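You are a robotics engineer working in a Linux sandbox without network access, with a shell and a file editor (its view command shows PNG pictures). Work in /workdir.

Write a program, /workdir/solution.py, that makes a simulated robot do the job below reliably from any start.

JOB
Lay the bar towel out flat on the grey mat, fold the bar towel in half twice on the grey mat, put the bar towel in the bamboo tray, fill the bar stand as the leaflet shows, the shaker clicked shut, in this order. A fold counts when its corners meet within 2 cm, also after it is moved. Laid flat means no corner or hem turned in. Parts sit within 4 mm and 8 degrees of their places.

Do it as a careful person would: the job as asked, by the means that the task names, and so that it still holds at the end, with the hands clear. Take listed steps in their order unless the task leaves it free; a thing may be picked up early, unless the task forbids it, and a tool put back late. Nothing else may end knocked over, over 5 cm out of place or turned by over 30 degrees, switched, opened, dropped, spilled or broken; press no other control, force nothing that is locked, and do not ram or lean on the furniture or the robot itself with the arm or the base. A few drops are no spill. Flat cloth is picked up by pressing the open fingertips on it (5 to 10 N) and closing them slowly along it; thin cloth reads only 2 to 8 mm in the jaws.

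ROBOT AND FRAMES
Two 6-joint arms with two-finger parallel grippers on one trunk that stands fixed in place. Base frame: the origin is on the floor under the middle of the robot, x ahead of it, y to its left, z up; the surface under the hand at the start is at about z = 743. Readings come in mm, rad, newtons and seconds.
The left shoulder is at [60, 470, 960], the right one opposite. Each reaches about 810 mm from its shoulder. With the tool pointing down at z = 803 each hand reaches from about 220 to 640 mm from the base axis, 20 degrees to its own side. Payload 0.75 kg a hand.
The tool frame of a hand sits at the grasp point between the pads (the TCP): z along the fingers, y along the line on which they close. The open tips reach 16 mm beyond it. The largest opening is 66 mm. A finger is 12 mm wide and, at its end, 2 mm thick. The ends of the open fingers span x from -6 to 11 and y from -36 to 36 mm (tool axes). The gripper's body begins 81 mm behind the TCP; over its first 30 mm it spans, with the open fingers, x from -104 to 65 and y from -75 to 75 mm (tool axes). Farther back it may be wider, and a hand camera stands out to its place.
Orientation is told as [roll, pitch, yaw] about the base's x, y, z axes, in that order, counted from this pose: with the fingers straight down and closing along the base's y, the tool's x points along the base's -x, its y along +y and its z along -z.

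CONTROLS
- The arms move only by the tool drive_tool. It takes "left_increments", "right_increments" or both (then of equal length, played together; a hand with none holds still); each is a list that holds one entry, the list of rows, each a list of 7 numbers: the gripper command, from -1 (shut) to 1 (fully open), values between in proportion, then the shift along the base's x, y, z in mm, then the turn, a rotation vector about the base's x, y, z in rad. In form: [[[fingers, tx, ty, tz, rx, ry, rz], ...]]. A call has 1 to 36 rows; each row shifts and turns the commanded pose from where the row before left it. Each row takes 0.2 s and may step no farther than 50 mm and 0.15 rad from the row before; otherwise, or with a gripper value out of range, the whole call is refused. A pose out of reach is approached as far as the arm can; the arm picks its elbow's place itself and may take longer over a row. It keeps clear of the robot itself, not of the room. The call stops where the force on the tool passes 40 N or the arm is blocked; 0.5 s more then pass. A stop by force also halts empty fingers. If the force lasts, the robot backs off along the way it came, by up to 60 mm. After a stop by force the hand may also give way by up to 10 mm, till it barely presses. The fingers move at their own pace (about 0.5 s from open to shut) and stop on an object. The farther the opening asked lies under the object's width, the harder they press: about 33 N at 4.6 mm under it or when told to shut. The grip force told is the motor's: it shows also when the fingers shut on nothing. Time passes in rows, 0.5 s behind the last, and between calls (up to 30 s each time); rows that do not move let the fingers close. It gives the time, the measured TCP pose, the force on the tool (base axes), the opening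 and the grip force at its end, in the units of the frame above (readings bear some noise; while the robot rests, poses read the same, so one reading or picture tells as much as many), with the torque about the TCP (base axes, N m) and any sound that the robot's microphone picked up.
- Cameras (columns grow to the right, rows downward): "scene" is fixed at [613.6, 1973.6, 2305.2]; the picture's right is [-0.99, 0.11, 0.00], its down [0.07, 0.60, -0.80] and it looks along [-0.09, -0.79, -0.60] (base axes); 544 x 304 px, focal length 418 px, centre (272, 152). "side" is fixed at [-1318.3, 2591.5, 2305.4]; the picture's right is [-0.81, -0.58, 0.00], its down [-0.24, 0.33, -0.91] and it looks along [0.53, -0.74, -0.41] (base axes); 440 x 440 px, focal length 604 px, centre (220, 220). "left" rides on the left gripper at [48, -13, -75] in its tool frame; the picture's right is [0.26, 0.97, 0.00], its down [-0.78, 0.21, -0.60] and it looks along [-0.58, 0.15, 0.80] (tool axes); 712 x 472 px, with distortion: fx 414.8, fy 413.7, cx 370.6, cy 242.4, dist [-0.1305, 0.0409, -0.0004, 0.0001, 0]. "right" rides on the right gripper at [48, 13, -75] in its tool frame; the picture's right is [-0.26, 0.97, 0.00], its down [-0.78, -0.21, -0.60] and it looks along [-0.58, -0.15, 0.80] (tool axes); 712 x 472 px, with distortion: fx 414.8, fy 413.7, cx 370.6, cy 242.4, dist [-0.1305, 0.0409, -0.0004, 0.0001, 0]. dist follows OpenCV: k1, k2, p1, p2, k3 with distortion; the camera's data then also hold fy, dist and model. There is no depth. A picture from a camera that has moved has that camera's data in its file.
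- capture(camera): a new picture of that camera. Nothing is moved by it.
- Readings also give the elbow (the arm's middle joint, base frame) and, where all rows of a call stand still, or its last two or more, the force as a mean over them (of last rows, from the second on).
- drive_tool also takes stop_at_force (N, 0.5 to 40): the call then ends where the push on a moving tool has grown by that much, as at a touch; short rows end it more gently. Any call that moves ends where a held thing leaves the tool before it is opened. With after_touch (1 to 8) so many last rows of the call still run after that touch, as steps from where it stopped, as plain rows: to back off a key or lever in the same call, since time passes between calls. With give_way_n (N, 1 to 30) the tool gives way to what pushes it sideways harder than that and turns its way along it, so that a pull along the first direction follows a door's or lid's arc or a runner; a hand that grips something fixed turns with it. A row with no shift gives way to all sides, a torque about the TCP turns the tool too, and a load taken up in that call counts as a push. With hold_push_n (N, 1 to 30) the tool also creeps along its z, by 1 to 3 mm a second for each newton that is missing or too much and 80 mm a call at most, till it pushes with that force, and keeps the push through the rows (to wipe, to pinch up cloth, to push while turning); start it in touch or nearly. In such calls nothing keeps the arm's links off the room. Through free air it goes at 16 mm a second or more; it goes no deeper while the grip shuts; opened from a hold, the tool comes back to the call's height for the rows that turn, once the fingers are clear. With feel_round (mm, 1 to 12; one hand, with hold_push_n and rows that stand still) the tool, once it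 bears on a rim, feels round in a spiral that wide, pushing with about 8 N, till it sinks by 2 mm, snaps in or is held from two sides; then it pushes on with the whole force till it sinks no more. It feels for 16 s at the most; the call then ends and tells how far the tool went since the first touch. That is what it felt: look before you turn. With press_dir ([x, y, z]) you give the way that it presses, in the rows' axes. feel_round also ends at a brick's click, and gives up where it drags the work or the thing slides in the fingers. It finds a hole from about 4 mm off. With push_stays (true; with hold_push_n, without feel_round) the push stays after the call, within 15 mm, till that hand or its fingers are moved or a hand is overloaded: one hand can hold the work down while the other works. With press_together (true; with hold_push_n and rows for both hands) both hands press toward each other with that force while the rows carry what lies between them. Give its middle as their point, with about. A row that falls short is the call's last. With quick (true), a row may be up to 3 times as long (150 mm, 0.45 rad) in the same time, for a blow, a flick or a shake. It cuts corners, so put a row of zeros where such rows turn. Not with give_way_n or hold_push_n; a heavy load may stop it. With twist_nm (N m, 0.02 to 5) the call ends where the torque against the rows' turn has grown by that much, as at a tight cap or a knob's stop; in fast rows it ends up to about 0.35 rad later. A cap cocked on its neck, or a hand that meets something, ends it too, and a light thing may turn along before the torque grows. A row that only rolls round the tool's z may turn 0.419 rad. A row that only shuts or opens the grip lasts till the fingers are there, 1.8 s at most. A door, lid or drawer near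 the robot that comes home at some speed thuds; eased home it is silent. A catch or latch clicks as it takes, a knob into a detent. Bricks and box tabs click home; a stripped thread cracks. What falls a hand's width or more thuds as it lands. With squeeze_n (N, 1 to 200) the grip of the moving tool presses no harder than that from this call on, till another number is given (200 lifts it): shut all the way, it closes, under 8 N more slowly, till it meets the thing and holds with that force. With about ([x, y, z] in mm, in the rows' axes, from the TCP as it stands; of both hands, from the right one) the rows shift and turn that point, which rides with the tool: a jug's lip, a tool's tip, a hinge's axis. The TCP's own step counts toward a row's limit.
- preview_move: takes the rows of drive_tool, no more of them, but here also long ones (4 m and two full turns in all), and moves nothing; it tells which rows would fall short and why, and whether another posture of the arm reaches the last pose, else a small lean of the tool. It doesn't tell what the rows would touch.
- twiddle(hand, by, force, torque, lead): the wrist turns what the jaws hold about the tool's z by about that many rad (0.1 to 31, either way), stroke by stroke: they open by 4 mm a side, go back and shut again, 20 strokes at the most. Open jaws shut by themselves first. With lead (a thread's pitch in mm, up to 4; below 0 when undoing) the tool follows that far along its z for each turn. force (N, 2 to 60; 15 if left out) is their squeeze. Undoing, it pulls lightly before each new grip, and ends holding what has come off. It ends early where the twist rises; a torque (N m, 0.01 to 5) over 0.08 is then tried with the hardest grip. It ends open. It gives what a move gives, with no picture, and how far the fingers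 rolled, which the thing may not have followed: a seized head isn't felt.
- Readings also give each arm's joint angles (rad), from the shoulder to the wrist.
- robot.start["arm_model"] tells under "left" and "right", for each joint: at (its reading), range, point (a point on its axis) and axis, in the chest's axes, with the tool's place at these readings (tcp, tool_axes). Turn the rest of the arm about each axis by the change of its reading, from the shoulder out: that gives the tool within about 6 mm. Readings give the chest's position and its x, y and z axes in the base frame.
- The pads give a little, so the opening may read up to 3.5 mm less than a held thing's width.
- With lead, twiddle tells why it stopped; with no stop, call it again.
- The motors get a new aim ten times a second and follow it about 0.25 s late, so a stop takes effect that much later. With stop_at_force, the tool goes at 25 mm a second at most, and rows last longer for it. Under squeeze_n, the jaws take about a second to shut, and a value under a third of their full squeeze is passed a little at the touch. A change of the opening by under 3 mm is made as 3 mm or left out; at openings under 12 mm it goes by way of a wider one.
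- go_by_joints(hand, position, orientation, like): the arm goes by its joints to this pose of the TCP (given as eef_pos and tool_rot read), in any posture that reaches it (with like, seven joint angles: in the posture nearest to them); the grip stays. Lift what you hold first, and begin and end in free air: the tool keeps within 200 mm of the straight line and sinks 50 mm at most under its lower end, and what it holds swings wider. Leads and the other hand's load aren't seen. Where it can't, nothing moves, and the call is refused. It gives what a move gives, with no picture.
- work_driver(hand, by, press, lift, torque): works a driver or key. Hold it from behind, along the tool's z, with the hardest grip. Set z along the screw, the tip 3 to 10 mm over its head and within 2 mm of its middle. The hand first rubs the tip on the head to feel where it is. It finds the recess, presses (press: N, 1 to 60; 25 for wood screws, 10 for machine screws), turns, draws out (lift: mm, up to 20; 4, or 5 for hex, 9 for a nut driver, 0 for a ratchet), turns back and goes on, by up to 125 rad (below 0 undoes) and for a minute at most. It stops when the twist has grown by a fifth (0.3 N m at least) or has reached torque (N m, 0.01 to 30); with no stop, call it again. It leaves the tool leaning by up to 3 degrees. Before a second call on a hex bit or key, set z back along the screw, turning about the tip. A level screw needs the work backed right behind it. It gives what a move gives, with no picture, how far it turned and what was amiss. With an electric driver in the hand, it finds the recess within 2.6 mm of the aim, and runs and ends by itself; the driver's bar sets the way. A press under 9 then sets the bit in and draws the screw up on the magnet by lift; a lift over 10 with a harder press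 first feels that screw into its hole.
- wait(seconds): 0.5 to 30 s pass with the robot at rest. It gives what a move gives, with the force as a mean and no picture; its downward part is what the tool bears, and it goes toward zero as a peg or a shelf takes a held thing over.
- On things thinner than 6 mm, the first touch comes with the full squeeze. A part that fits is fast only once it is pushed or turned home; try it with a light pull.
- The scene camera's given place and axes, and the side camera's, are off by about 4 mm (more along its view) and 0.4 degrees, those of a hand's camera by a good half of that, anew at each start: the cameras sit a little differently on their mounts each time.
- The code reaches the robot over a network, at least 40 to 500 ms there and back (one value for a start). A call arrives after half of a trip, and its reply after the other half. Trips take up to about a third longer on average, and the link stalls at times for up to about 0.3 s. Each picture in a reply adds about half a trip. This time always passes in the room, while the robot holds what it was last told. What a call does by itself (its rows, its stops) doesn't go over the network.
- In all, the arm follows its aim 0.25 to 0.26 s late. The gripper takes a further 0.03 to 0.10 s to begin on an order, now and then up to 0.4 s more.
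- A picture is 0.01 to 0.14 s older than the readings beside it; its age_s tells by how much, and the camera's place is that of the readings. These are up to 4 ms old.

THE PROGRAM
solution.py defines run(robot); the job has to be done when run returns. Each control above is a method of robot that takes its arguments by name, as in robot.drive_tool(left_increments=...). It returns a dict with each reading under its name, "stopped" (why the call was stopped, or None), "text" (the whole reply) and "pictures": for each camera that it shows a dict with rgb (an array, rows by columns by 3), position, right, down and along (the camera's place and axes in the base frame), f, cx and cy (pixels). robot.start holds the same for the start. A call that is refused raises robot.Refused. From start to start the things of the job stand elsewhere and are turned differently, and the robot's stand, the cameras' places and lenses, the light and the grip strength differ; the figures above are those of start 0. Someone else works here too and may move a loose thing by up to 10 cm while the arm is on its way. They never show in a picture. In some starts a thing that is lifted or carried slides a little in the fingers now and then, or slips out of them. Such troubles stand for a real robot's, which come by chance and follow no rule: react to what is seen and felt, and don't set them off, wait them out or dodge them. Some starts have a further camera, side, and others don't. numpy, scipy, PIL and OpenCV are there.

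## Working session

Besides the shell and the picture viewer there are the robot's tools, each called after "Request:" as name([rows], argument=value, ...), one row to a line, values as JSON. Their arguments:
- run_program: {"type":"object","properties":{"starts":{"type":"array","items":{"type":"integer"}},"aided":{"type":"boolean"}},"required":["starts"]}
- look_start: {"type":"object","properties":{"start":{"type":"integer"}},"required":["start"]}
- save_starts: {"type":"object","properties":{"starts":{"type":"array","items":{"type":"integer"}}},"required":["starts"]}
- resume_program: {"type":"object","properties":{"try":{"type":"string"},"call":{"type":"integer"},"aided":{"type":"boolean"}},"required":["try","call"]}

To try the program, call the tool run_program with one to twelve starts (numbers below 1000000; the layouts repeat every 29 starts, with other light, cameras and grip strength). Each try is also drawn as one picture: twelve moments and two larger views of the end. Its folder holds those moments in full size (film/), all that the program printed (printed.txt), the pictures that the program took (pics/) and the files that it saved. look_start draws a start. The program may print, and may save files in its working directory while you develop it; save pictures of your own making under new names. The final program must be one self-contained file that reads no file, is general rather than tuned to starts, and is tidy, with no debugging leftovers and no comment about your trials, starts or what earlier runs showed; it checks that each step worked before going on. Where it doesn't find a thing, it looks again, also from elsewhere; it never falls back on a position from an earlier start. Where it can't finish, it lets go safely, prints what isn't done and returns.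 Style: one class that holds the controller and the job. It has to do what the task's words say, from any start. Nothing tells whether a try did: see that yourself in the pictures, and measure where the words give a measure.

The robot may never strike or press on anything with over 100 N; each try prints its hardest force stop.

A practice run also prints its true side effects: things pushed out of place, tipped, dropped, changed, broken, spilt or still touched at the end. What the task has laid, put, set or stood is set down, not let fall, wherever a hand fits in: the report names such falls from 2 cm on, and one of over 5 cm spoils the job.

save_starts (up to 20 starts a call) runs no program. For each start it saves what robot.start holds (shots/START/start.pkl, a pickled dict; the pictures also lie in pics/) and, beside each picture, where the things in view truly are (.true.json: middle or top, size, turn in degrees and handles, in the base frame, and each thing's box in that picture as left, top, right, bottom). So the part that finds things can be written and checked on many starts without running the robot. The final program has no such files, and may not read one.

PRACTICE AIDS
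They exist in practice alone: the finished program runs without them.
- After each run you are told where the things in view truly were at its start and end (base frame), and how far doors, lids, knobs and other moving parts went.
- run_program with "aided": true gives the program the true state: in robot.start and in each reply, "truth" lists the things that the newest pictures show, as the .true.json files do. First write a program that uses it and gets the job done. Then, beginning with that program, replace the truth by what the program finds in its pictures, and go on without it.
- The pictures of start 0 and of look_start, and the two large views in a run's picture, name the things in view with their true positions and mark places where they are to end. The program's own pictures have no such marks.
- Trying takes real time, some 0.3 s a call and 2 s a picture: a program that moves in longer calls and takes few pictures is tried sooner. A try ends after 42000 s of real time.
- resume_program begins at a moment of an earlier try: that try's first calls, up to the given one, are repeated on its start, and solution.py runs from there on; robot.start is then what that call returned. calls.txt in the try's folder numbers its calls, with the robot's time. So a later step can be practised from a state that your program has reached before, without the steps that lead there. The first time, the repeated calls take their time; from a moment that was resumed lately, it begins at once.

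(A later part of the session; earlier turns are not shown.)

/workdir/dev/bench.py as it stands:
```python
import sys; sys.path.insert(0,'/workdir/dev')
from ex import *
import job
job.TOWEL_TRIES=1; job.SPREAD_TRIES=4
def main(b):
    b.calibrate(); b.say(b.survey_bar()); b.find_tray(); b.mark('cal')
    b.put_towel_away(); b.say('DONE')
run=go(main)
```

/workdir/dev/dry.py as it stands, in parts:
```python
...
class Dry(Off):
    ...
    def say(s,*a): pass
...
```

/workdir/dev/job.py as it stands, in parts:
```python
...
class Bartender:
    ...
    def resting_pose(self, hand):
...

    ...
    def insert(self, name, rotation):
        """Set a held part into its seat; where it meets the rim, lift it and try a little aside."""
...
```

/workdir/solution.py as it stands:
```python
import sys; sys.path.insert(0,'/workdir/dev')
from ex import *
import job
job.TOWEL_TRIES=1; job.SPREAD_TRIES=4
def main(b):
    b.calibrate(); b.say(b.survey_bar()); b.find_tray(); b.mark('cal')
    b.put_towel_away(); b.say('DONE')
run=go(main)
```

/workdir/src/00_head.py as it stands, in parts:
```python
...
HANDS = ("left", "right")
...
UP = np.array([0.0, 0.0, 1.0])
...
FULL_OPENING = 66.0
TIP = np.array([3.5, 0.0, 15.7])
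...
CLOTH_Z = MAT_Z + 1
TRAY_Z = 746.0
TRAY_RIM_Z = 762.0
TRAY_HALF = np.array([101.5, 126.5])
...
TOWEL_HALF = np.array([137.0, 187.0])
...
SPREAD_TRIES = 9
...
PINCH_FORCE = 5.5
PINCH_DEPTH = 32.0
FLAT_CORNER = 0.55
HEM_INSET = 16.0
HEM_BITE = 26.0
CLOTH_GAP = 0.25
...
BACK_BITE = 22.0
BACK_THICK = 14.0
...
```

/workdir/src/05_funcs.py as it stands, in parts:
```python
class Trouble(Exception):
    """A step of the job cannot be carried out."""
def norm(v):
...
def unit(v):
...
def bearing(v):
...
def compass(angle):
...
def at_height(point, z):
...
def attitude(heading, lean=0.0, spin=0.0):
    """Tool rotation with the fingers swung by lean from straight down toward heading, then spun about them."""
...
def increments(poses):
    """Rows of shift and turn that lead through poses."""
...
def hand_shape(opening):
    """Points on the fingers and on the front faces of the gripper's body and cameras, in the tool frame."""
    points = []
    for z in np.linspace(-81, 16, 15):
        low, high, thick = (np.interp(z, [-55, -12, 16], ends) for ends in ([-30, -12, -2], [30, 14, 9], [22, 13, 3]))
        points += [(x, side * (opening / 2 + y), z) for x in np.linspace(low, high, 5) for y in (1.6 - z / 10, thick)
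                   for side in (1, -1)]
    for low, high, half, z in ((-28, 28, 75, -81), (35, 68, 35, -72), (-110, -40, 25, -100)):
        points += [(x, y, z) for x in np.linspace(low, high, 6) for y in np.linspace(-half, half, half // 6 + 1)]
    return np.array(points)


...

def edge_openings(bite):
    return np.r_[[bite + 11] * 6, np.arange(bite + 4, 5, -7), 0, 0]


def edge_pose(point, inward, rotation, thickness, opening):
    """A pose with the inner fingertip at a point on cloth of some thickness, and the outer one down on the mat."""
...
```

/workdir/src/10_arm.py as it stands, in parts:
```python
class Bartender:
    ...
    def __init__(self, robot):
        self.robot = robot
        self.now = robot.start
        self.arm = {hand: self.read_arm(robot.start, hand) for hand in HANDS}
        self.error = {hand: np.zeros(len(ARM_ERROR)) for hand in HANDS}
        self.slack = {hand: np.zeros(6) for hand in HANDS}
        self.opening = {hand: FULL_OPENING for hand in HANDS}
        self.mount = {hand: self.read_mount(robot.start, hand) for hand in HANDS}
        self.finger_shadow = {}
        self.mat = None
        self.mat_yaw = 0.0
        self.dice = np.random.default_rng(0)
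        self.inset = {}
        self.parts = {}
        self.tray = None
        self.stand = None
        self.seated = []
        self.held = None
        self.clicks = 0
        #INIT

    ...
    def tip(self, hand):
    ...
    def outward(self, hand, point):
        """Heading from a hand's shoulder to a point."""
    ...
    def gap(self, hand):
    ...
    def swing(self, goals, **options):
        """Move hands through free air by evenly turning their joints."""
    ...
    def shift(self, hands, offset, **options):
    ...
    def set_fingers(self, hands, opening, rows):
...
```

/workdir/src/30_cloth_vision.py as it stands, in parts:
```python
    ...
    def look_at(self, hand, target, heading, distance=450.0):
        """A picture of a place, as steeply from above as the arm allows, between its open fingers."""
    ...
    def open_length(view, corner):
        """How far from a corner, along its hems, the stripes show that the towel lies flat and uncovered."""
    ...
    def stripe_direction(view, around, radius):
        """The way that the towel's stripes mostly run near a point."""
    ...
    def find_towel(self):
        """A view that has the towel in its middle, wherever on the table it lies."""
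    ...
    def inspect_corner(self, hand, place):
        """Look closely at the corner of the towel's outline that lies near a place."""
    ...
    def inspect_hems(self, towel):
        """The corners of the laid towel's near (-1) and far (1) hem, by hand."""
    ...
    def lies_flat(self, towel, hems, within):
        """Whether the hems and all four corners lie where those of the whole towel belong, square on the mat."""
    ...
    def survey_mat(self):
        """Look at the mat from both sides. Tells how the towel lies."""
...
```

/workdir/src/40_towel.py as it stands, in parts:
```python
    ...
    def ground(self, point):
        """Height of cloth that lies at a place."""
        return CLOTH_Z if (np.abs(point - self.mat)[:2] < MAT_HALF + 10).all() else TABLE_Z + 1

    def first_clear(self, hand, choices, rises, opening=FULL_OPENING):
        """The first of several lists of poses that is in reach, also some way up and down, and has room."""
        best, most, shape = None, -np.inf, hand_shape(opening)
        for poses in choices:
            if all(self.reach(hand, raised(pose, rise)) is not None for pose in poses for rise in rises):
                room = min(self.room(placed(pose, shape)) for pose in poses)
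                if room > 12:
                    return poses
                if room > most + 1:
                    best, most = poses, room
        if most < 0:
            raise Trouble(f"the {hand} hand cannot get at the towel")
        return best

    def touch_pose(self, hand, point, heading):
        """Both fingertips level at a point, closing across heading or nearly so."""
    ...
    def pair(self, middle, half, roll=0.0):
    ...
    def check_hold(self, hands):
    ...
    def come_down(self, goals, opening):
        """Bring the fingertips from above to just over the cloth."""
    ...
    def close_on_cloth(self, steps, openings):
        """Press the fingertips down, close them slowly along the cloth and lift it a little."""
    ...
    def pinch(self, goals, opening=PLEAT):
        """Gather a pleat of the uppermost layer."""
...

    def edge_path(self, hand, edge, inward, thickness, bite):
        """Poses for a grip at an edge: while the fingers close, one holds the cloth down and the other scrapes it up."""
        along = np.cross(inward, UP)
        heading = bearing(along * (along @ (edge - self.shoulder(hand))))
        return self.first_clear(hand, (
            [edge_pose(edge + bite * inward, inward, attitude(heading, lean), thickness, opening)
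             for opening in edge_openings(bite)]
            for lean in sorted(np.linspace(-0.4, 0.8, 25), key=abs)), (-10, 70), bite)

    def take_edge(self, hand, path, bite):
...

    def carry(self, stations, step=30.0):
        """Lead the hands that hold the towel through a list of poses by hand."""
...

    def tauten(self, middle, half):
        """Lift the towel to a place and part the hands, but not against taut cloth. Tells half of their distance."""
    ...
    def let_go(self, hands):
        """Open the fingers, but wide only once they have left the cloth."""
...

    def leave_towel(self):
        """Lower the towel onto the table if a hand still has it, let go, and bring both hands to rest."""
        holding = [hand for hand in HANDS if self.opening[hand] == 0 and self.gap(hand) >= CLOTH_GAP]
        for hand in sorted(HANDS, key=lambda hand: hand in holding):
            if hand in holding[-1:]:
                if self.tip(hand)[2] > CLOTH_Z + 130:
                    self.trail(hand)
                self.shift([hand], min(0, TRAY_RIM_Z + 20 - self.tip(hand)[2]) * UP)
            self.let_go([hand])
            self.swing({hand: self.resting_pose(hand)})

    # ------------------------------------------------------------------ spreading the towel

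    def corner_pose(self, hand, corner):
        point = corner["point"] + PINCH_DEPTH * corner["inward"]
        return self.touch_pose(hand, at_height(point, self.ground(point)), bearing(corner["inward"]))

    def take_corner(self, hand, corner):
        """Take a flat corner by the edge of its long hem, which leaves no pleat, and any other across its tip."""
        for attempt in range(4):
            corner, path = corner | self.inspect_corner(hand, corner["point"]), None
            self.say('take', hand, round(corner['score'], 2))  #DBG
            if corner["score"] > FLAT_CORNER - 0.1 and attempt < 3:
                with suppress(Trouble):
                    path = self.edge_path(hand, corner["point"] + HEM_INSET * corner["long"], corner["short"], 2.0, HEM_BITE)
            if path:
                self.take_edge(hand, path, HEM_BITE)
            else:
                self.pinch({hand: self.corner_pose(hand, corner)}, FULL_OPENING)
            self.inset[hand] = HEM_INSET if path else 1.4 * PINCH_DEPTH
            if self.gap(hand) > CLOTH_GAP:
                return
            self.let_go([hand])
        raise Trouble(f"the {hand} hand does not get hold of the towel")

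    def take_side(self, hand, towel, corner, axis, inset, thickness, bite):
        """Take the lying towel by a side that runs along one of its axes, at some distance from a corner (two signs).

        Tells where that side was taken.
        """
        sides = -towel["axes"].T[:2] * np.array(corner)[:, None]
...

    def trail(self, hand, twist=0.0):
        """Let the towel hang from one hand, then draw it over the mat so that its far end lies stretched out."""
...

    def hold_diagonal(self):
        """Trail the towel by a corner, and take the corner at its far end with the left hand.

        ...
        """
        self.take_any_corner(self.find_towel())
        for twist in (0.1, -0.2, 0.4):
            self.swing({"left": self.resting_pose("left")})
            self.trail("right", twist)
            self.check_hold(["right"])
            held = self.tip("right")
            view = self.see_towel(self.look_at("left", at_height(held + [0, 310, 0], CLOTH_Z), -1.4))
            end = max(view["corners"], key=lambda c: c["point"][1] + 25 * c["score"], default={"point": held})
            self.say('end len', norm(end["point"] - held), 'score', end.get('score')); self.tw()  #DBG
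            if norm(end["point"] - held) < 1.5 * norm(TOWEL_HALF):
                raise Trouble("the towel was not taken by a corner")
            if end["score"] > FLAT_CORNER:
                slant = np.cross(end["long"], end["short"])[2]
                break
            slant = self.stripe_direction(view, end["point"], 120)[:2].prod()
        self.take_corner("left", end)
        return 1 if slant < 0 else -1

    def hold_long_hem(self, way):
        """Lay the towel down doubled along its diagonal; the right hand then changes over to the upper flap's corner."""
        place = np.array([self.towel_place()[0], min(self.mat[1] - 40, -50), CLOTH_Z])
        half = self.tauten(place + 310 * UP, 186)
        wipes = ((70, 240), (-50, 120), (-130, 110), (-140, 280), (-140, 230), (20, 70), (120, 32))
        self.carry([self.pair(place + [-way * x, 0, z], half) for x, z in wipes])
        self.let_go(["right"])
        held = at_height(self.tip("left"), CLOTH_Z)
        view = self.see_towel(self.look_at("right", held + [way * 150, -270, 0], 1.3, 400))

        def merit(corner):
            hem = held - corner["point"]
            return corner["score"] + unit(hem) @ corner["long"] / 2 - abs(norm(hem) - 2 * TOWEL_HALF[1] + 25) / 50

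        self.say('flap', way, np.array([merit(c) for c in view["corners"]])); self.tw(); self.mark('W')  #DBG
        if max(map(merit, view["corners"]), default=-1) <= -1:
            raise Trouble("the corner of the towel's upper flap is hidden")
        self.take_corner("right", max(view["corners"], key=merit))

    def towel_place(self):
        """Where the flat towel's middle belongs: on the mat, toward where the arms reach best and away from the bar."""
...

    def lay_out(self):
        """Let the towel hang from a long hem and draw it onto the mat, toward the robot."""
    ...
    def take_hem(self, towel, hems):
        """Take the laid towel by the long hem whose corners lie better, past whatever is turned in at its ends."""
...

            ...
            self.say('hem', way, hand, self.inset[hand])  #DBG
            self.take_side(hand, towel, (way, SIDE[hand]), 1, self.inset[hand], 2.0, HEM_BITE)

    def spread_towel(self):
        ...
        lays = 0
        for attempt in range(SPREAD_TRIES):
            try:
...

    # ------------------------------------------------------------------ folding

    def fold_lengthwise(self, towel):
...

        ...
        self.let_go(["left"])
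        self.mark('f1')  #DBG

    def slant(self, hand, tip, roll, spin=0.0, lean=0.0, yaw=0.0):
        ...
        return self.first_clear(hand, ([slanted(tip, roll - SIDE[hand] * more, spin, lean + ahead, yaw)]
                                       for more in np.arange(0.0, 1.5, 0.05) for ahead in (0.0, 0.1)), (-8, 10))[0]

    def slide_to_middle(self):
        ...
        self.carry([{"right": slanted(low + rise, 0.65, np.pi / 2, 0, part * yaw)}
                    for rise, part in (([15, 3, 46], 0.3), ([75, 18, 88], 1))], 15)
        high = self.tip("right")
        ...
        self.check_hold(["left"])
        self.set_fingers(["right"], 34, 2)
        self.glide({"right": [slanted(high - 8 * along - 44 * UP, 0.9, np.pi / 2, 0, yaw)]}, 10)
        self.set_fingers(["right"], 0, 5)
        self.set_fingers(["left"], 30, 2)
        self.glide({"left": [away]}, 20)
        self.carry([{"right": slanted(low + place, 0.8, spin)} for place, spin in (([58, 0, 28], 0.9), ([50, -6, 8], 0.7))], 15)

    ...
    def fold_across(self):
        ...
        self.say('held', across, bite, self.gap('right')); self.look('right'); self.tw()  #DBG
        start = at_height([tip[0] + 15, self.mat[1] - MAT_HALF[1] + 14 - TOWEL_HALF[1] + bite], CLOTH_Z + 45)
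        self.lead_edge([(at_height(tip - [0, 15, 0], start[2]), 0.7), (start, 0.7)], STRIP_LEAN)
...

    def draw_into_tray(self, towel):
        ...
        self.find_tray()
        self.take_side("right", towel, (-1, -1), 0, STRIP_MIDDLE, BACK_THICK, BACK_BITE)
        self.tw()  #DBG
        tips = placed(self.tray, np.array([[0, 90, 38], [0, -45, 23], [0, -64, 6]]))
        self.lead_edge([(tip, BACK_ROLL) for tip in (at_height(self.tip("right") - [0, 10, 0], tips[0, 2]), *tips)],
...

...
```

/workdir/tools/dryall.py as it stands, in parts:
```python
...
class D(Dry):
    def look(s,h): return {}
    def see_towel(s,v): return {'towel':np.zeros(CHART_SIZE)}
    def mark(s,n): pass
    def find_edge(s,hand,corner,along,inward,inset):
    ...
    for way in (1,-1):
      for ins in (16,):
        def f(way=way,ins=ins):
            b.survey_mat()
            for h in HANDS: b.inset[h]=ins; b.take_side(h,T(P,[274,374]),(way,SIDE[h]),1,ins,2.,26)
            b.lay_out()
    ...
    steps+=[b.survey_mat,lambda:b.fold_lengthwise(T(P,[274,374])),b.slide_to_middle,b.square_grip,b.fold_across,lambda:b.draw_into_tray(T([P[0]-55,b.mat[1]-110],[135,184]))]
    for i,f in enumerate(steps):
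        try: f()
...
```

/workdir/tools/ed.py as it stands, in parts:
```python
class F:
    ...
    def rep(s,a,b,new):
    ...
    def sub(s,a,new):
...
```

View /workdir/view/a.jpg

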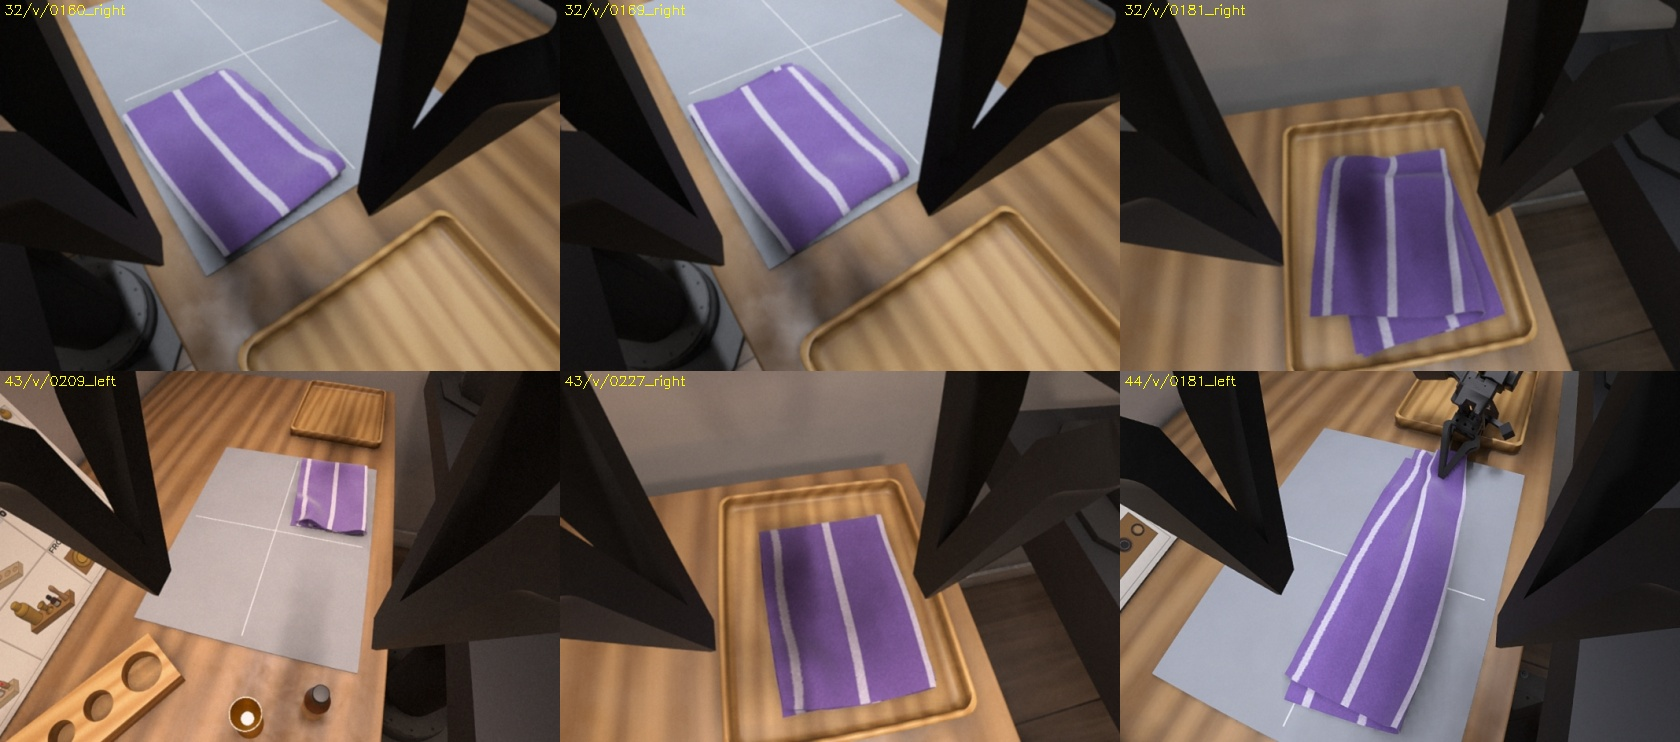

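```bash
cd /workdir && cp -r src src_067 && python3 - <<'E'
import sys; sys.path.insert(0,'tools')
from ed import F
f=F('05_funcs.py')
f.sub('''def edge_openings(bite):
    return np.r_[[bite + 11] * 6, np.arange(bite + 4, 5, -7), 0, 0]''','''def slow_closing(opening):
    return np.r_[[opening] * 6, np.arange(opening - 7, 5, -7), 0, 0]''')
f.sub('''    """Points on the fingers and on the front faces of the gripper's body and cameras, in the tool frame."""
    points = []''','''    """Points on the fingers and on the front faces of the gripper's body and cameras, in the tool frame."""
    points = []''')
f=F('40_towel.py')
f.sub('''        return CLOTH_Z if (np.abs(point - self.mat)''','''        if (np.abs((point - self.tray[0]) @ self.tray[1])[:2] < TRAY_HALF).all():
            return TRAY_Z + 4
        return CLOTH_Z if (np.abs(point - self.mat)''')
f.sub('''hand_shape(opening)
        for poses''','''np.r_[hand_shape(opening), TIP + np.outer(np.linspace(-0.5, 0.5, 15), [0, opening, 0])]
        for poses''')
f.rep('''    def edge_path(''','''    def carry(''','''    def take_edge(self, hand, point, along, inward, thickness, opening):
        """Grip cloth by an edge: one finger holds it down at a point, while the other closes in and scrapes it up.

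        Tells whether the hand has it.
        """
        openings = slow_closing(opening)
        path = self.first_clear(hand, (
            [edge_pose(point, inward, attitude(bearing(along), lean), thickness, width) for width in openings]
            for lean in sorted(np.linspace(-0.5, 0.9, 29), key=abs)), (-10, 70), opening - 10)
        self.come_down({hand: path[0]}, opening)
        self.close_on_cloth({hand: increments(path)}, openings[1:])
        if self.gap(hand) > CLOTH_GAP:
            return True
        self.let_go([hand])
        return False

''')
f.rep('''    def leave_towel(''','''    def trail(''','''    def leave_towel(self):
        """Lower the towel onto the table if a hand still has it, let go, and bring both hands to rest."""
        holding = [hand for hand in HANDS if self.opening[hand] == 0 and self.gap(hand) >= CLOTH_GAP]
        self.last_grips = [self.tip(hand) for hand in HANDS]
        for hand in sorted(HANDS, key=lambda hand: hand in holding):
            if hand in holding[-1:]:
                if self.tip(hand)[2] > CLOTH_Z + 130:
                    self.trail(hand)
                self.shift([hand], min(0, TRAY_RIM_Z + 15 - self.tip(hand)[2]) * UP)
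            self.let_go([hand])
            self.swing({hand: self.resting_pose(hand)})

    # ------------------------------------------------------------------ spreading the towel

    def take_corner(self, hand, corner):
        """Take a flat corner by the edge of its long hem, which leaves no pleat."""
        self.inset[hand] = HEM_INSET
        for _ in range(3):
            corner = self.inspect_corner(hand, corner["point"])
            self.say('take', hand, round(corner['score'], 2))  #DBG
            if corner["score"] < FLAT_CORNER - 0.1:
                break
            point = corner["point"] + HEM_INSET * corner["long"] + HEM_BITE * corner["short"]
            if self.take_edge(hand, point, corner["long"], corner["short"], 2.0, HEM_BITE + 11):
                return
        raise Trouble(f"the {hand} hand does not get hold of a corner")

    def take_side(self, hand, towel, corner, axis, inset, bite, thickness, opening):
        """Take the lying towel by a side that runs along one of its axes, at some distance from a corner (two signs)."""
        sides = -towel["axes"].T[:2] * np.array(corner)[:, None]
        along, inward = sides[axis], sides[1 - axis]
        for _ in range(3):
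            edge = self.find_edge(hand, towel["middle"] - towel["size"] / 2 @ sides, along, inward, inset)
            if self.take_edge(hand, edge + bite * inward, along, inward, thickness, opening):
                return
        raise Trouble(f"the {hand} hand does not get hold of the towel")

    def take_any_corner(self, view):
        """Pick the towel up with the right hand where its outline looks most like a corner, but not the last one."""
        def merit(corner):
            tried = any(norm(corner["point"] - place) < 80 for place in self.last_grips)
            return corner["score"] + norm(corner["point"] - view["middle"]) / 400 - 0.5 * tried + self.dice.uniform(0, 0.1)

        self.swing({"left": self.resting_pose("left")})
        middle = {"point": view["middle"], "inward": -compass(self.outward("right", view["middle"])), "score": 1}
        for corner in sorted(view["corners"], key=merit, reverse=True) + [middle]:
            point = corner["point"] + (32 if corner["score"] > FLAT_CORNER else 42) * corner["inward"]
            try:
                pose = self.touch_pose("right", at_height(point, self.ground(point)), bearing(corner["inward"]))
            except Trouble:
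                continue
            self.say('any corner', corner.get('score'))  #DBG
            self.pinch({"right": pose}, FULL_OPENING)
            return self.check_hold(["right"])
        raise Trouble("the towel is out of reach")

''')
f.rep('''        self.take_any_corner(self.find_towel())''','''    def towel_place''','''        self.take_any_corner(self.find_towel())
        for twist, least in ((0.1, 80), (1.3, 80), (0.7, 75), (2.0, 55)):
            self.trail("right", twist)
            self.check_hold(["right"])
            held = self.tip("right")
            view = self.see_towel(self.look_at("left", at_height(held + [0, 310, 0], CLOTH_Z), -1.4))
            end = max(view["corners"], key=lambda c: c["point"][1] + 25 * c["score"], default={"point": held})
            self.say('end len', norm(end["point"] - held), 'score', end.get('score'), 'long' in end and self.open_length(view, end)); self.tw()  #DBG
            if norm(end["point"] - held) < 1.5 * norm(TOWEL_HALF):
                break
            if end["score"] > FLAT_CORNER - 0.1 and self.open_length(view, end) >= least:
                self.take_corner("left", end)
                return 1 if np.cross(end["long"], end["short"])[2] < 0 else -1
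            self.swing({"left": self.resting_pose("left")})
        raise Trouble("the trailing towel does not end in an open corner")

    def hold_long_hem(self, way):
        """Lay the towel down doubled along its diagonal; the right hand then changes over to the upper flap's corner."""
        place = np.array([400, min(self.mat[1] - 40, -50), CLOTH_Z])
        half = self.tauten(place + 310 * UP, 186)
        wipes = ((70, 240), (-50, 120), (-130, 110), (-140, 280), (-140, 230), (20, 70), (120, 32))
        self.carry([self.pair(place + [-way * x, 0, z], half) for x, z in wipes])
        self.let_go(["right"])
        held = at_height(self.tip("left"), CLOTH_Z)
        view = self.see_towel(self.look_at("right", held + [way * 150, -270, 0], 1.3, 400))

        def merit(corner):
            hem = held - corner["point"]
            stripes = self.stripe_direction(view, corner["point"] + 0.55 * hem + 25 * corner["short"], 35)
            covered = abs(stripes @ corner["long"]) < 0.85
            return corner["score"] + unit(hem) @ corner["long"] / 2 - abs(norm(hem) - 2 * TOWEL_HALF[1] + 25) / 50 - 2 * covered

        self.say('flap', way, np.array([merit(c) for c in view["corners"]])); self.tw(); self.mark('W')  #DBG
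        if max(map(merit, view["corners"]), default=0) <= 0:
            raise Trouble("the corner of the towel's upper flap is hidden")
        self.take_corner("right", max(view["corners"], key=merit))

''')
f.sub('''self.inset[hand], 2.0, HEM_BITE)''','''self.inset[hand], HEM_BITE, 2.0, HEM_BITE + 11)''')
f.sub('''STRIP_MIDDLE, BACK_THICK, BACK_BITE)''','''STRIP_MIDDLE, BACK_BITE, BACK_THICK, BACK_BITE + 19)''')
f.sub('''MAT_HALF[1] + 14 -''','''MAT_HALF[1] + 33 -''')
f.sub('''[[0, 90, 38], [0, -45, 23], [0, -64, 6]]''','''[[0, 90, 38], [0, -50, 24], [0, -70, 9]]''')
f.sub('''for ahead in (0.0, 0.1))''','''for ahead in (0.0, 0.1, 0.2))''')
f.sub('''([75, 18, 88], 1))''','''([84, 20, 96], 1))''')
f.sub('''high - 8 * along - 44 * UP''','''high - 6 * along + [3, 0, -60]''')
f.sub('''(([58, 0, 28], 0.9), ([50, -6, 8], 0.7))''','''(([72, 2, 24], 0.9), ([66, -3, 8], 0.7))''')
f.sub('''        self.mark('f1')  #DBG''','''        self.mark('f1'); self.look('right'); self.tw()  #DBG''')
f.sub('''        self.set_fingers(["right"], 34, 2)
''','''        self.look('right'); self.say('beside', self.gap('left'), self.tip('left') - high); self.tw()  #DBG
        self.set_fingers(["right"], 36, 2)
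''')
f.sub('''        self.set_fingers(["right"], 0, 5)
''','''        self.look('right'); self.say('slid', self.tip('right') - high); self.tw()  #DBG
        self.set_fingers(["right"], 0, 5)
''')
f=F('00_head.py'); f.sub('PINCH_DEPTH = 32.0\n','')
f=F('10_arm.py'); f.sub('''        self.inset = {}
''','''        self.inset = {}
        self.last_grips = []
''')
f=F('40_towel.py')
f.rep('''        for attempt in range(SPREAD_TRIES):''','''    # ------------------------------------------------------------------ folding''','''        for attempt in range(SPREAD_TRIES + 1):
            towel = self.survey_mat()
            hems = self.inspect_hems(towel) if towel and len(towel["points"]) > 2.4 * TOWEL_HALF.prod() else None
            if hems and self.lies_flat(towel, hems, min(12 + attempt, 17)):
                self.mark('flat')  #DBG
                return towel
            if attempt == SPREAD_TRIES:
                break
            lays = lays + 1 if hems and lays < 5 else 0
            try:
                if lays:
                    self.take_hem(towel, hems)
                else:
                    self.hold_long_hem(self.hold_diagonal())
                self.lay_out()
                self.mark('laid')  #DBG
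            except Trouble as trouble:
                self.say('Trouble:', trouble)  #DBG
                lays += 2
                self.leave_towel()
        raise Trouble("the towel does not lie flat")

''')
E
python3 - <<'E'
s=open('/workdir/tools/dryall.py').read()
s=s.replace("1,ins,2.,26)","1,ins,26,2.,37)").replace("for ins in (16,):","for ins in (16,52):")
s=s.replace("    for i,f in enumerate(steps):","""    for tw in (0.1,1.3,0.7,2.0): steps.append(lambda tw=tw:b.trail('right',tw))
    def W(way):
        place=np.array([400,min(b.mat[1]-40,-50),CLOTH_Z]); b.take_edge('left',np.array([400,50,744.]),compass(-1.57+way*.6),compass(-1.57-way*.97),2.,37); b.tauten(place+310*UP,186)
        b.carry([b.pair(place+[-way*x,0,z],186) for x,z in ((70, 240), (-50, 120), (-130, 110), (-140, 280), (-140, 230), (20, 70), (120, 32))]); b.let_go(['right'])
        for d in ([225,-272,0],[190,-305,0]): b.take_edge('right',at_height(b.tip('left'),744)+np.array(d)*[way,1,1]+[-way*30,0,0],compass(1.57+way*.6),compass(1.57+way*2.17),2.,37)
    steps+=[lambda:W(1),lambda:W(-1)]
    for i,f in enumerate(steps):""")
open('/workdir/tools/dryall.py','w').write(s)
E
python3 tools/build.py; python3 tools/dryall.py
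```

```text
[456, -30] 1 the left hand cannot get at the towel [('take_side', 1105), ('take_edge', 1041), ('first_clear', 981)]
[456, -30] 1 the left hand cannot get at the towel [('take_side', 1105), ('take_edge', 1041), ('first_clear', 981)]
ok
```

```bash
cd /workdir && sed -i 's/SPREAD_TRIES=4/SPREAD_TRIES=5/' dev/bench.py && cp dev/bench.py solution.py
```

```text
(no output)
```

Request:
run_program(starts=[45,46,47,48,60,63,64,65,66,69], aided=true)

```text
start 45: the program ran to its end; ended at 336 s after 184 calls; force stops 0; side effects: none; picture: runs/068_start45/film.png
truly, at the start (base frame, mm): bar towel middle [637.0, -445.0, 764.0], its own corners [[690.0, -508.0, 741.0], [737.0, -447.0, 741.0], [686.0, -374.0, 741.0], [603.0, -541.0, 741.0]], 20% lying open; grey mat top [456.0, -30.0, 743.0], turned -90.0 degrees; towel tray top [396.0, -410.0, 746.0], turned -88.0 degrees; bamboo bar stand middle [570.0, 348.0, 755.0], turned -85.0 degrees; gold shaker tin middle [422.0, 498.0, 790.0], turned 27.0 degrees; gold jigger middle [288.0, 229.0, 777.0], turned 23.0 degrees; small bitters bottle middle [410.0, 276.0, 785.0], turned -48.0 degrees; wooden muddler middle [383.0, 361.0, 802.0], turned -112.0 degrees; gold strainer dome middle [305.0, 320.0, 764.0], turned -143.0 degrees; gold shaker cap middle [438.0, 417.0, 751.0], turned 154.0 degrees; bamboo tray middle [396.0, -410.0, 751.0], turned -88.0 degrees
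truly, at the end (base frame, mm): bar towel middle [395.0, -401.0, 750.0], its own corners [[456.0, -312.0, 749.0], [456.0, -312.0, 747.0], [451.0, -306.0, 752.0], [451.0, -303.0, 748.0]], 27% lying open; grey mat top [456.0, -30.0, 743.0], turned -90.0 degrees; towel tray top [396.0, -411.0, 746.0], turned -88.0 degrees; bamboo bar stand middle [570.0, 348.0, 755.0], turned -85.0 degrees; gold shaker tin middle [422.0, 498.0, 790.0], turned 27.0 degrees; gold jigger middle [288.0, 229.0, 777.0], turned 23.0 degrees; small bitters bottle middle [410.0, 276.0, 785.0], turned -48.0 degrees; wooden muddler middle [383.0, 361.0, 802.0], turned -112.0 degrees; gold strainer dome middle [305.0, 320.0, 764.0], turned -143.0 degrees; gold shaker cap middle [438.0, 417.0, 751.0], turned 154.0 degrees; bamboo tray middle [396.0, -411.0, 751.0], turned -88.0 degrees

start 46: the program ran to its end; ended at 309 s after 178 calls; force stops 0; side effects: none; picture: runs/068_start46/film.png
truly, at the start (base frame, mm): bar towel middle [609.0, -342.0, 760.0], its own corners [[611.0, -411.0, 742.0], [710.0, -365.0, 766.0], [672.0, -256.0, 741.0], [541.0, -413.0, 741.0]], 20% lying open; grey mat top [406.0, -30.0, 743.0], turned -90.0 degrees; towel tray top [338.0, -458.0, 746.0], turned -87.0 degrees; bamboo bar stand middle [532.0, 350.0, 755.0], turned -72.0 degrees; gold shaker tin middle [287.0, 490.0, 790.0], turned 93.0 degrees; gold jigger middle [262.0, 321.0, 777.0], turned -91.0 degrees; small bitters bottle middle [359.0, 367.0, 785.0], turned -136.0 degrees; wooden muddler middle [225.0, 385.0, 802.0], turned -88.0 degrees; gold strainer dome middle [379.0, 497.0, 764.0], turned -46.0 degrees; gold shaker cap middle [394.0, 255.0, 751.0], turned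 43.0 degrees; bamboo tray middle [338.0, -458.0, 751.0], turned -87.0 degrees
truly, at the end (base frame, mm): bar towel middle [339.0, -451.0, 750.0], its own corners [[403.0, -365.0, 749.0], [402.0, -366.0, 747.0], [394.0, -355.0, 749.0], [396.0, -354.0, 747.0]], 27% lying open; grey mat top [406.0, -30.0, 743.0], turned -90.0 degrees; towel tray top [337.0, -458.0, 746.0], turned -87.0 degrees; bamboo bar stand middle [532.0, 350.0, 755.0], turned -72.0 degrees; gold shaker tin middle [287.0, 490.0, 790.0], turned 93.0 degrees; gold jigger middle [262.0, 321.0, 777.0], turned -91.0 degrees; small bitters bottle middle [359.0, 367.0, 785.0], turned -136.0 degrees; wooden muddler middle [225.0, 385.0, 802.0], turned -88.0 degrees; gold strainer dome middle [379.0, 497.0, 764.0], turned -46.0 degrees; gold shaker cap middle [394.0, 255.0, 751.0], turned 43.0 degrees; bamboo tray middle [337.0, -458.0, 751.0], turned -87.0 degrees

start 47: the program ran to its end; ended at 368 s after 176 calls; force stops 0; side effects: none; picture: runs/068_start47/film.png
truly, at the start (base frame, mm): bar towel middle [682.0, -431.0, 765.0], its own corners [[706.0, -460.0, 741.0], [779.0, -420.0, 741.0], [739.0, -387.0, 744.0], [640.0, -530.0, 741.0]], 19% lying open; grey mat top [456.0, -30.0, 743.0], turned -90.0 degrees; towel tray top [381.0, -436.0, 746.0], turned -94.0 degrees; bamboo bar stand middle [605.0, 379.0, 755.0], turned -107.0 degrees; gold shaker tin middle [408.0, 406.0, 790.0], turned 114.0 degrees; gold jigger middle [378.0, 308.0, 777.0], turned -118.0 degrees; small bitters bottle middle [387.0, 232.0, 785.0], turned 80.0 degrees; wooden muddler middle [298.0, 314.0, 802.0], turned -79.0 degrees; gold strainer dome middle [477.0, 312.0, 764.0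], turned 25.0 degrees; gold shaker cap middle [290.0, 464.0, 751.0], turned 160.0 degrees
truly, at the end (base frame, mm): bar towel middle [380.0, -425.0, 749.0], its own corners [[448.0, -342.0, 748.0], [447.0, -342.0, 747.0], [441.0, -333.0, 750.0], [443.0, -332.0, 748.0]], 26% lying open; grey mat top [456.0, -30.0, 743.0], turned -90.0 degrees; towel tray top [381.0, -436.0, 746.0], turned -94.0 degrees; bamboo bar stand middle [605.0, 379.0, 755.0], turned -107.0 degrees; gold shaker tin middle [408.0, 406.0, 790.0], turned 114.0 degrees; gold jigger middle [378.0, 308.0, 777.0], turned -118.0 degrees; small bitters bottle middle [387.0, 232.0, 785.0], turned 80.0 degrees; wooden muddler middle [298.0, 314.0, 802.0], turned -79.0 degrees; gold strainer dome middle [477.0, 312.0, 764.0], turned 25.0 degrees; gold shaker cap middle [290.0, 464.0, 751.0], turned 160.0 degrees; bamboo tray middle [381.0, -436.0, 751.0], turned -94.0 degrees

start 48: the program ran to its end; ended at 343 s after 179 calls; force stops 0; side effects: none; picture: runs/068_start48/film.png
truly, at the start (base frame, mm): bar towel middle [646.0, -349.0, 764.0], its own corners [[657.0, -407.0, 744.0], [748.0, -371.0, 746.0], [688.0, -294.0, 768.0], [567.0, -416.0, 741.0]], 17% lying open; grey mat top [456.0, -30.0, 743.0], turned -90.0 degrees; towel tray top [398.0, -415.0, 746.0], turned -88.0 degrees; bamboo bar stand middle [569.0, 314.0, 755.0], turned 117.0 degrees; gold shaker tin middle [406.0, 412.0, 790.0], turned 36.0 degrees; gold jigger middle [331.0, 254.0, 777.0], turned 169.0 degrees; small bitters bottle middle [531.0, 510.0, 785.0], turned -176.0 degrees; wooden muddler middle [314.0, 373.0, 802.0], turned -67.0 degrees; gold strainer dome middle [424.0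, 258.0, 764.0], turned -106.0 degrees; gold shaker cap middle [333.0, 317.0, 751.0], turned -151.0 degrees; bamboo tray middle [398.0, -415.0, 751.0], turned -88.0 degrees
truly, at the end (base frame, mm): bar towel middle [396.0, -408.0, 750.0], its own corners [[459.0, -322.0, 749.0], [459.0, -320.0, 747.0], [454.0, -316.0, 752.0], [455.0, -311.0, 749.0]], 26% lying open; grey mat top [456.0, -30.0, 743.0], turned -90.0 degrees; towel tray top [398.0, -415.0, 746.0], turned -88.0 degrees; bamboo bar stand middle [569.0, 314.0, 755.0], turned 117.0 degrees; gold shaker tin middle [406.0, 412.0, 790.0], turned 36.0 degrees; gold jigger middle [331.0, 254.0, 777.0], turned 169.0 degrees; small bitters bottle middle [531.0, 510.0, 785.0], turned -176.0 degrees; wooden muddler middle [314.0, 373.0, 802.0], turned -67.0 degrees; gold strainer dome middle [424.0, 258.0, 764.0], turned -106.0 degrees; gold shaker cap middle [333.0, 317.0, 751.0], turned -151.0 degrees; bamboo tray middle [398.0, -415.0, 751.0], turned -88.0 degrees

start 60: the program ran to its end; ended at 326 s after 194 calls; force stops 0; side effects: none; picture: runs/068_start60/film.png
truly, at the start (base frame, mm): bar towel middle [650.0, -303.0, 761.0], its own corners [[672.0, -366.0, 741.0], [760.0, -320.0, 753.0], [725.0, -247.0, 741.0], [558.0, -358.0, 741.0]], 18% lying open; grey mat top [456.0, 20.0, 743.0], turned -90.0 degrees; towel tray top [409.0, -406.0, 746.0], turned -90.0 degrees; bamboo bar stand middle [585.0, 359.0, 755.0], turned -103.0 degrees; gold shaker tin middle [473.0, 456.0, 790.0], turned 80.0 degrees; gold jigger middle [283.0, 460.0, 777.0], turned -109.0 degrees; small bitters bottle middle [424.0, 367.0, 785.0], turned -136.0 degrees; wooden muddler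 middle [399.0, 477.0, 802.0], turned -111.0 degrees; gold strainer dome middle [332.0, 303.0, 764.0], turned 111.0 degrees; gold shaker cap middle [343.0, 389.0, 751.0], turned 114.0 degrees; bamboo tray middle [409.0, -406.0, 751.0], turned -90.0 degrees
truly, at the end (base frame, mm): bar towel middle [382.0, -73.0, 749.0], its own corners [[430.0, 23.0, 744.0], [446.0, 0.0, 744.0], [438.0, 39.0, 746.0], [412.0, 7.0, 757.0]], 28% lying open; grey mat top [456.0, 20.0, 743.0], turned -90.0 degrees; towel tray top [409.0, -411.0, 746.0], turned -89.0 degrees; bamboo bar stand middle [585.0, 359.0, 755.0], turned -103.0 degrees; gold shaker tin middle [473.0, 456.0, 790.0], turned 80.0 degrees; gold jigger middle [283.0, 460.0, 777.0], turned -109.0 degrees; small bitters bottle middle [424.0, 367.0, 785.0], turned -136.0 degrees; wooden muddler middle [399.0, 477.0, 802.0], turned -111.0 degrees; gold strainer dome middle [332.0, 303.0, 764.0], turned 111.0 degrees; gold shaker cap middle [343.0, 389.0, 751.0], turned 114.0 degrees; bamboo tray middle [409.0, -411.0, 751.0], turned -89.0 degrees

start 63: the program ran to its end; ended at 401 s after 241 calls; force stops 0; side effects: none; picture: runs/068_start63/film.png
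truly, at the start (base frame, mm): bar towel middle [648.0, -414.0, 763.0], its own corners [[668.0, -487.0, 741.0], [753.0, -436.0, 752.0], [682.0, -336.0, 747.0], [584.0, -461.0, 741.0]], 17% lying open; grey mat top [456.0, -30.0, 743.0], turned -90.0 degrees; towel tray top [393.0, -449.0, 746.0], turned -91.0 degrees; bamboo bar stand middle [605.0, 335.0, 755.0], turned 99.0 degrees; gold shaker tin middle [467.0, 451.0, 790.0], turned -12.0 degrees; gold jigger middle [337.0, 256.0, 777.0], turned -60.0 degrees; small bitters bottle middle [395.0, 447.0, 785.0], turned 121.0 degrees; wooden muddler middle [410.0, 381.0, 802.0], turned -84.0 degrees; gold strainer dome middle [499.0, 337.0, 764.0], turned -81.0 degrees; gold shaker cap middle [308.0, 390.0, 751.0], turned 180.0 degrees
truly, at the end (base frame, mm): bar towel middle [350.0, -64.0, 748.0], its own corners [[278.0, -289.0, 749.0], [458.0, -112.0, 744.0], [284.0, 148.0, 758.0], [503.0, -16.0, 744.0]], 53% lying open; grey mat top [456.0, -30.0, 743.0], turned -90.0 degrees; towel tray top [393.0, -449.0, 746.0], turned -91.0 degrees; bamboo bar stand middle [605.0, 335.0, 755.0], turned 99.0 degrees; gold shaker tin middle [467.0, 451.0, 790.0], turned -12.0 degrees; gold jigger middle [337.0, 256.0, 777.0], turned -60.0 degrees; small bitters bottle middle [395.0, 447.0, 785.0], turned 121.0 degrees; wooden muddler middle [410.0, 381.0, 802.0], turned -84.0 degrees; gold strainer dome middle [499.0, 337.0, 764.0], turned -81.0 degrees; gold shaker cap middle [308.0, 390.0, 751.0], turned 180.0 degrees; bamboo tray middle [393.0, -449.0, 751.0], turned -91.0 degrees

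start 64: the program ran to its end; ended at 367 s after 177 calls; force stops 0; side effects: none; picture: runs/068_start64/film.png
truly, at the start (base frame, mm): bar towel middle [617.0, -292.0, 762.0], its own corners [[663.0, -353.0, 744.0], [723.0, -285.0, 747.0], [682.0, -233.0, 741.0], [563.0, -387.0, 741.0]], 20% lying open; grey mat top [406.0, 20.0, 743.0], turned -90.0 degrees; towel tray top [324.0, -401.0, 746.0], turned -88.0 degrees; bamboo bar stand middle [582.0, 407.0, 755.0], turned -80.0 degrees; gold shaker tin middle [344.0, 326.0, 790.0], turned 48.0 degrees; gold jigger middle [258.0, 311.0, 777.0], turned 94.0 degrees; small bitters bottle middle [446.0, 416.0, 785.0], turned 11.0 degrees; wooden muddler middle [310.0, 413.0, 802.0], turned -106.0 degrees; gold strainer dome middle [389.0, 539.0, 764.0], turned 156.0 degrees; gold shaker cap middle [480.0, 283.0, 751.0], turned 127.0 degrees; bamboo tray middle [324.0, -401.0, 751.0], turned -88.0 degrees
truly, at the end (base frame, mm): bar towel middle [317.0, -400.0, 750.0], its own corners [[376.0, -316.0, 749.0], [379.0, -312.0, 747.0], [376.0, -304.0, 751.0], [376.0, -303.0, 749.0]], 26% lying open; grey mat top [406.0, 20.0, 743.0], turned -90.0 degrees; towel tray top [323.0, -410.0, 746.0], turned -88.0 degrees; bamboo bar stand middle [582.0, 407.0, 755.0], turned -80.0 degrees; gold shaker tin middle [344.0, 326.0, 790.0], turned 48.0 degrees; gold jigger middle [258.0, 311.0, 777.0], turned 94.0 degrees; small bitters bottle middle [446.0, 416.0, 785.0], turned 11.0 degrees; wooden muddler middle [310.0, 413.0, 802.0], turned -106.0 degrees; gold strainer dome middle [389.0, 539.0, 764.0], turned 156.0 degrees; gold shaker cap middle [480.0, 283.0, 751.0], turned 127.0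 degrees; bamboo tray middle [323.0, -410.0, 751.0], turned -88.0 degrees

start 65: the program ran to its end; ended at 391 s after 177 calls; force stops 0; side effects: none; picture: runs/068_start65/film.png
truly, at the start (base frame, mm): bar towel middle [628.0, -363.0, 759.0], its own corners [[649.0, -423.0, 741.0], [735.0, -376.0, 762.0], [731.0, -336.0, 753.0], [536.0, -448.0, 741.0]], 22% lying open; grey mat top [406.0, -30.0, 743.0], turned -90.0 degrees; towel tray top [331.0, -431.0, 746.0], turned -87.0 degrees; bamboo bar stand middle [560.0, 375.0, 755.0], turned -62.0 degrees; gold shaker tin middle [309.0, 459.0, 790.0], turned 8.0 degrees; gold jigger middle [305.0, 235.0, 777.0], turned 109.0 degrees; small bitters bottle middle [520.0, 221.0, 785.0], turned 57.0 degrees; wooden muddler middle [285.0, 357.0, 802.0], turned -82.0 degrees; gold strainer dome middle [362.0, 344.0, 764.0], turned -34.0 degrees; gold shaker cap middle [275.0, 307.0, 751.0], turned -90.0 degrees; bamboo tray middle [331.0, -431.0, 751.0], turned -87.0 degrees
truly, at the end (base frame, mm): bar towel middle [333.0, -420.0, 749.0], its own corners [[398.0, -337.0, 749.0], [397.0, -334.0, 747.0], [396.0, -329.0, 752.0], [398.0, -327.0, 750.0]], 27% lying open; grey mat top [406.0, -30.0, 743.0], turned -90.0 degrees; towel tray top [331.0, -431.0, 746.0], turned -87.0 degrees; bamboo bar stand middle [560.0, 375.0, 755.0], turned -62.0 degrees; gold shaker tin middle [309.0, 459.0, 790.0], turned 8.0 degrees; gold jigger middle [305.0, 235.0, 777.0], turned 109.0 degrees; small bitters bottle middle [520.0, 221.0, 785.0], turned 57.0 degrees; wooden muddler middle [285.0, 357.0, 802.0], turned -82.0 degrees; gold strainer dome middle [362.0, 344.0, 764.0], turned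 -34.0 degrees; gold shaker cap middle [275.0, 307.0, 751.0], turned -90.0 degrees; bamboo tray middle [331.0, -431.0, 751.0], turned -87.0 degrees

start 66: the program ran to its end; ended at 382 s after 204 calls; force stops 0; side effects: none; picture: runs/068_start66/film.png
truly, at the start (base frame, mm): bar towel middle [627.0, -422.0, 761.0], its own corners [[629.0, -484.0, 741.0], [732.0, -465.0, 750.0], [615.0, -340.0, 744.0], [592.0, -467.0, 741.0]], 18% lying open; grey mat top [456.0, -30.0, 743.0], turned -90.0 degrees; towel tray top [404.0, -452.0, 746.0], turned -91.0 degrees; bamboo bar stand middle [592.0, 238.0, 755.0], turned -8.0 degrees; gold shaker tin middle [385.0, 305.0, 790.0], turned -3.0 degrees; gold jigger middle [288.0, 280.0, 777.0], turned 5.0 degrees; small bitters bottle middle [445.0, 404.0, 785.0], turned -172.0 degrees; wooden muddler middle [355.0, 376.0, 802.0], turned -86.0 degrees; gold strainer dome middle [325.0, 478.0, 764.0], turned 13.0 degrees; gold shaker cap middle [478.0, 338.0, 751.0], turned 125.0 degrees; bamboo tray middle [404.0, -452.0, 751.0], turned -91.0 degrees
truly, at the end (base frame, mm): bar towel middle [405.0, -449.0, 750.0], its own corners [[471.0, -366.0, 749.0], [472.0, -363.0, 747.0], [461.0, -355.0, 755.0], [461.0, -352.0, 747.0]], 27% lying open; grey mat top [456.0, -30.0, 743.0], turned -90.0 degrees; towel tray top [404.0, -452.0, 746.0], turned -91.0 degrees; bamboo bar stand middle [592.0, 238.0, 755.0], turned -8.0 degrees; gold shaker tin middle [385.0, 305.0, 790.0], turned -3.0 degrees; gold jigger middle [288.0, 280.0, 777.0], turned 5.0 degrees; small bitters bottle middle [445.0, 404.0, 785.0], turned -172.0 degrees; wooden muddler middle [355.0, 376.0, 802.0], turned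 -86.0 degrees; gold strainer dome middle [325.0, 478.0, 764.0], turned 13.0 degrees; gold shaker cap middle [478.0, 338.0, 751.0], turned 125.0 degrees; bamboo tray middle [404.0, -452.0, 751.0], turned -91.0 degrees

start 69: the program ran to its end; ended at 449 s after 221 calls; force stops 0; side effects: none; picture: runs/068_start69/film.png
truly, at the start (base frame, mm): bar towel middle [650.0, -357.0, 762.0], its own corners [[675.0, -433.0, 741.0], [757.0, -393.0, 748.0], [674.0, -303.0, 741.0], [595.0, -428.0, 741.0]], 18% lying open; grey mat top [456.0, -30.0, 743.0], turned -90.0 degrees; towel tray top [388.0, -423.0, 746.0], turned -95.0 degrees; bamboo bar stand middle [594.0, 351.0, 755.0], turned -60.0 degrees; gold shaker tin middle [416.0, 327.0, 790.0], turned 157.0 degrees; gold jigger middle [312.0, 456.0, 777.0], turned 147.0 degrees; small bitters bottle middle [401.0, 407.0, 785.0], turned -33.0 degrees; wooden muddler middle [285.0, 332.0, 802.0], turned -114.0 degrees; gold strainer dome middle [419.0, 497.0, 764.0], turned 111.0 degrees; gold shaker cap middle [416.0, 228.0, 751.0], turned -117.0 degrees
truly, at the end (base frame, mm): bar towel middle [386.0, -303.0, 760.0], its own corners [[378.0, -139.0, 779.0], [403.0, -197.0, 772.0], [426.0, -380.0, 751.0], [372.0, -234.0, 769.0]], 30% lying open; grey mat top [456.0, -30.0, 743.0], turned -90.0 degrees; towel tray top [388.0, -423.0, 746.0], turned -95.0 degrees; bamboo bar stand middle [594.0, 351.0, 755.0], turned -60.0 degrees; gold shaker tin middle [416.0, 327.0, 790.0], turned 157.0 degrees; gold jigger middle [312.0, 456.0, 777.0], turned 147.0 degrees; small bitters bottle middle [401.0, 407.0, 785.0], turned -33.0 degrees; wooden muddler middle [285.0, 332.0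, 802.0], turned -114.0 degrees; gold strainer dome middle [419.0, 497.0, 764.0], turned 111.0 degrees; gold shaker cap middle [416.0, 228.0, 751.0], turned -117.0 degrees; bamboo tray middle [388.0, -423.0, 751.0], turned -95.0 degrees
```

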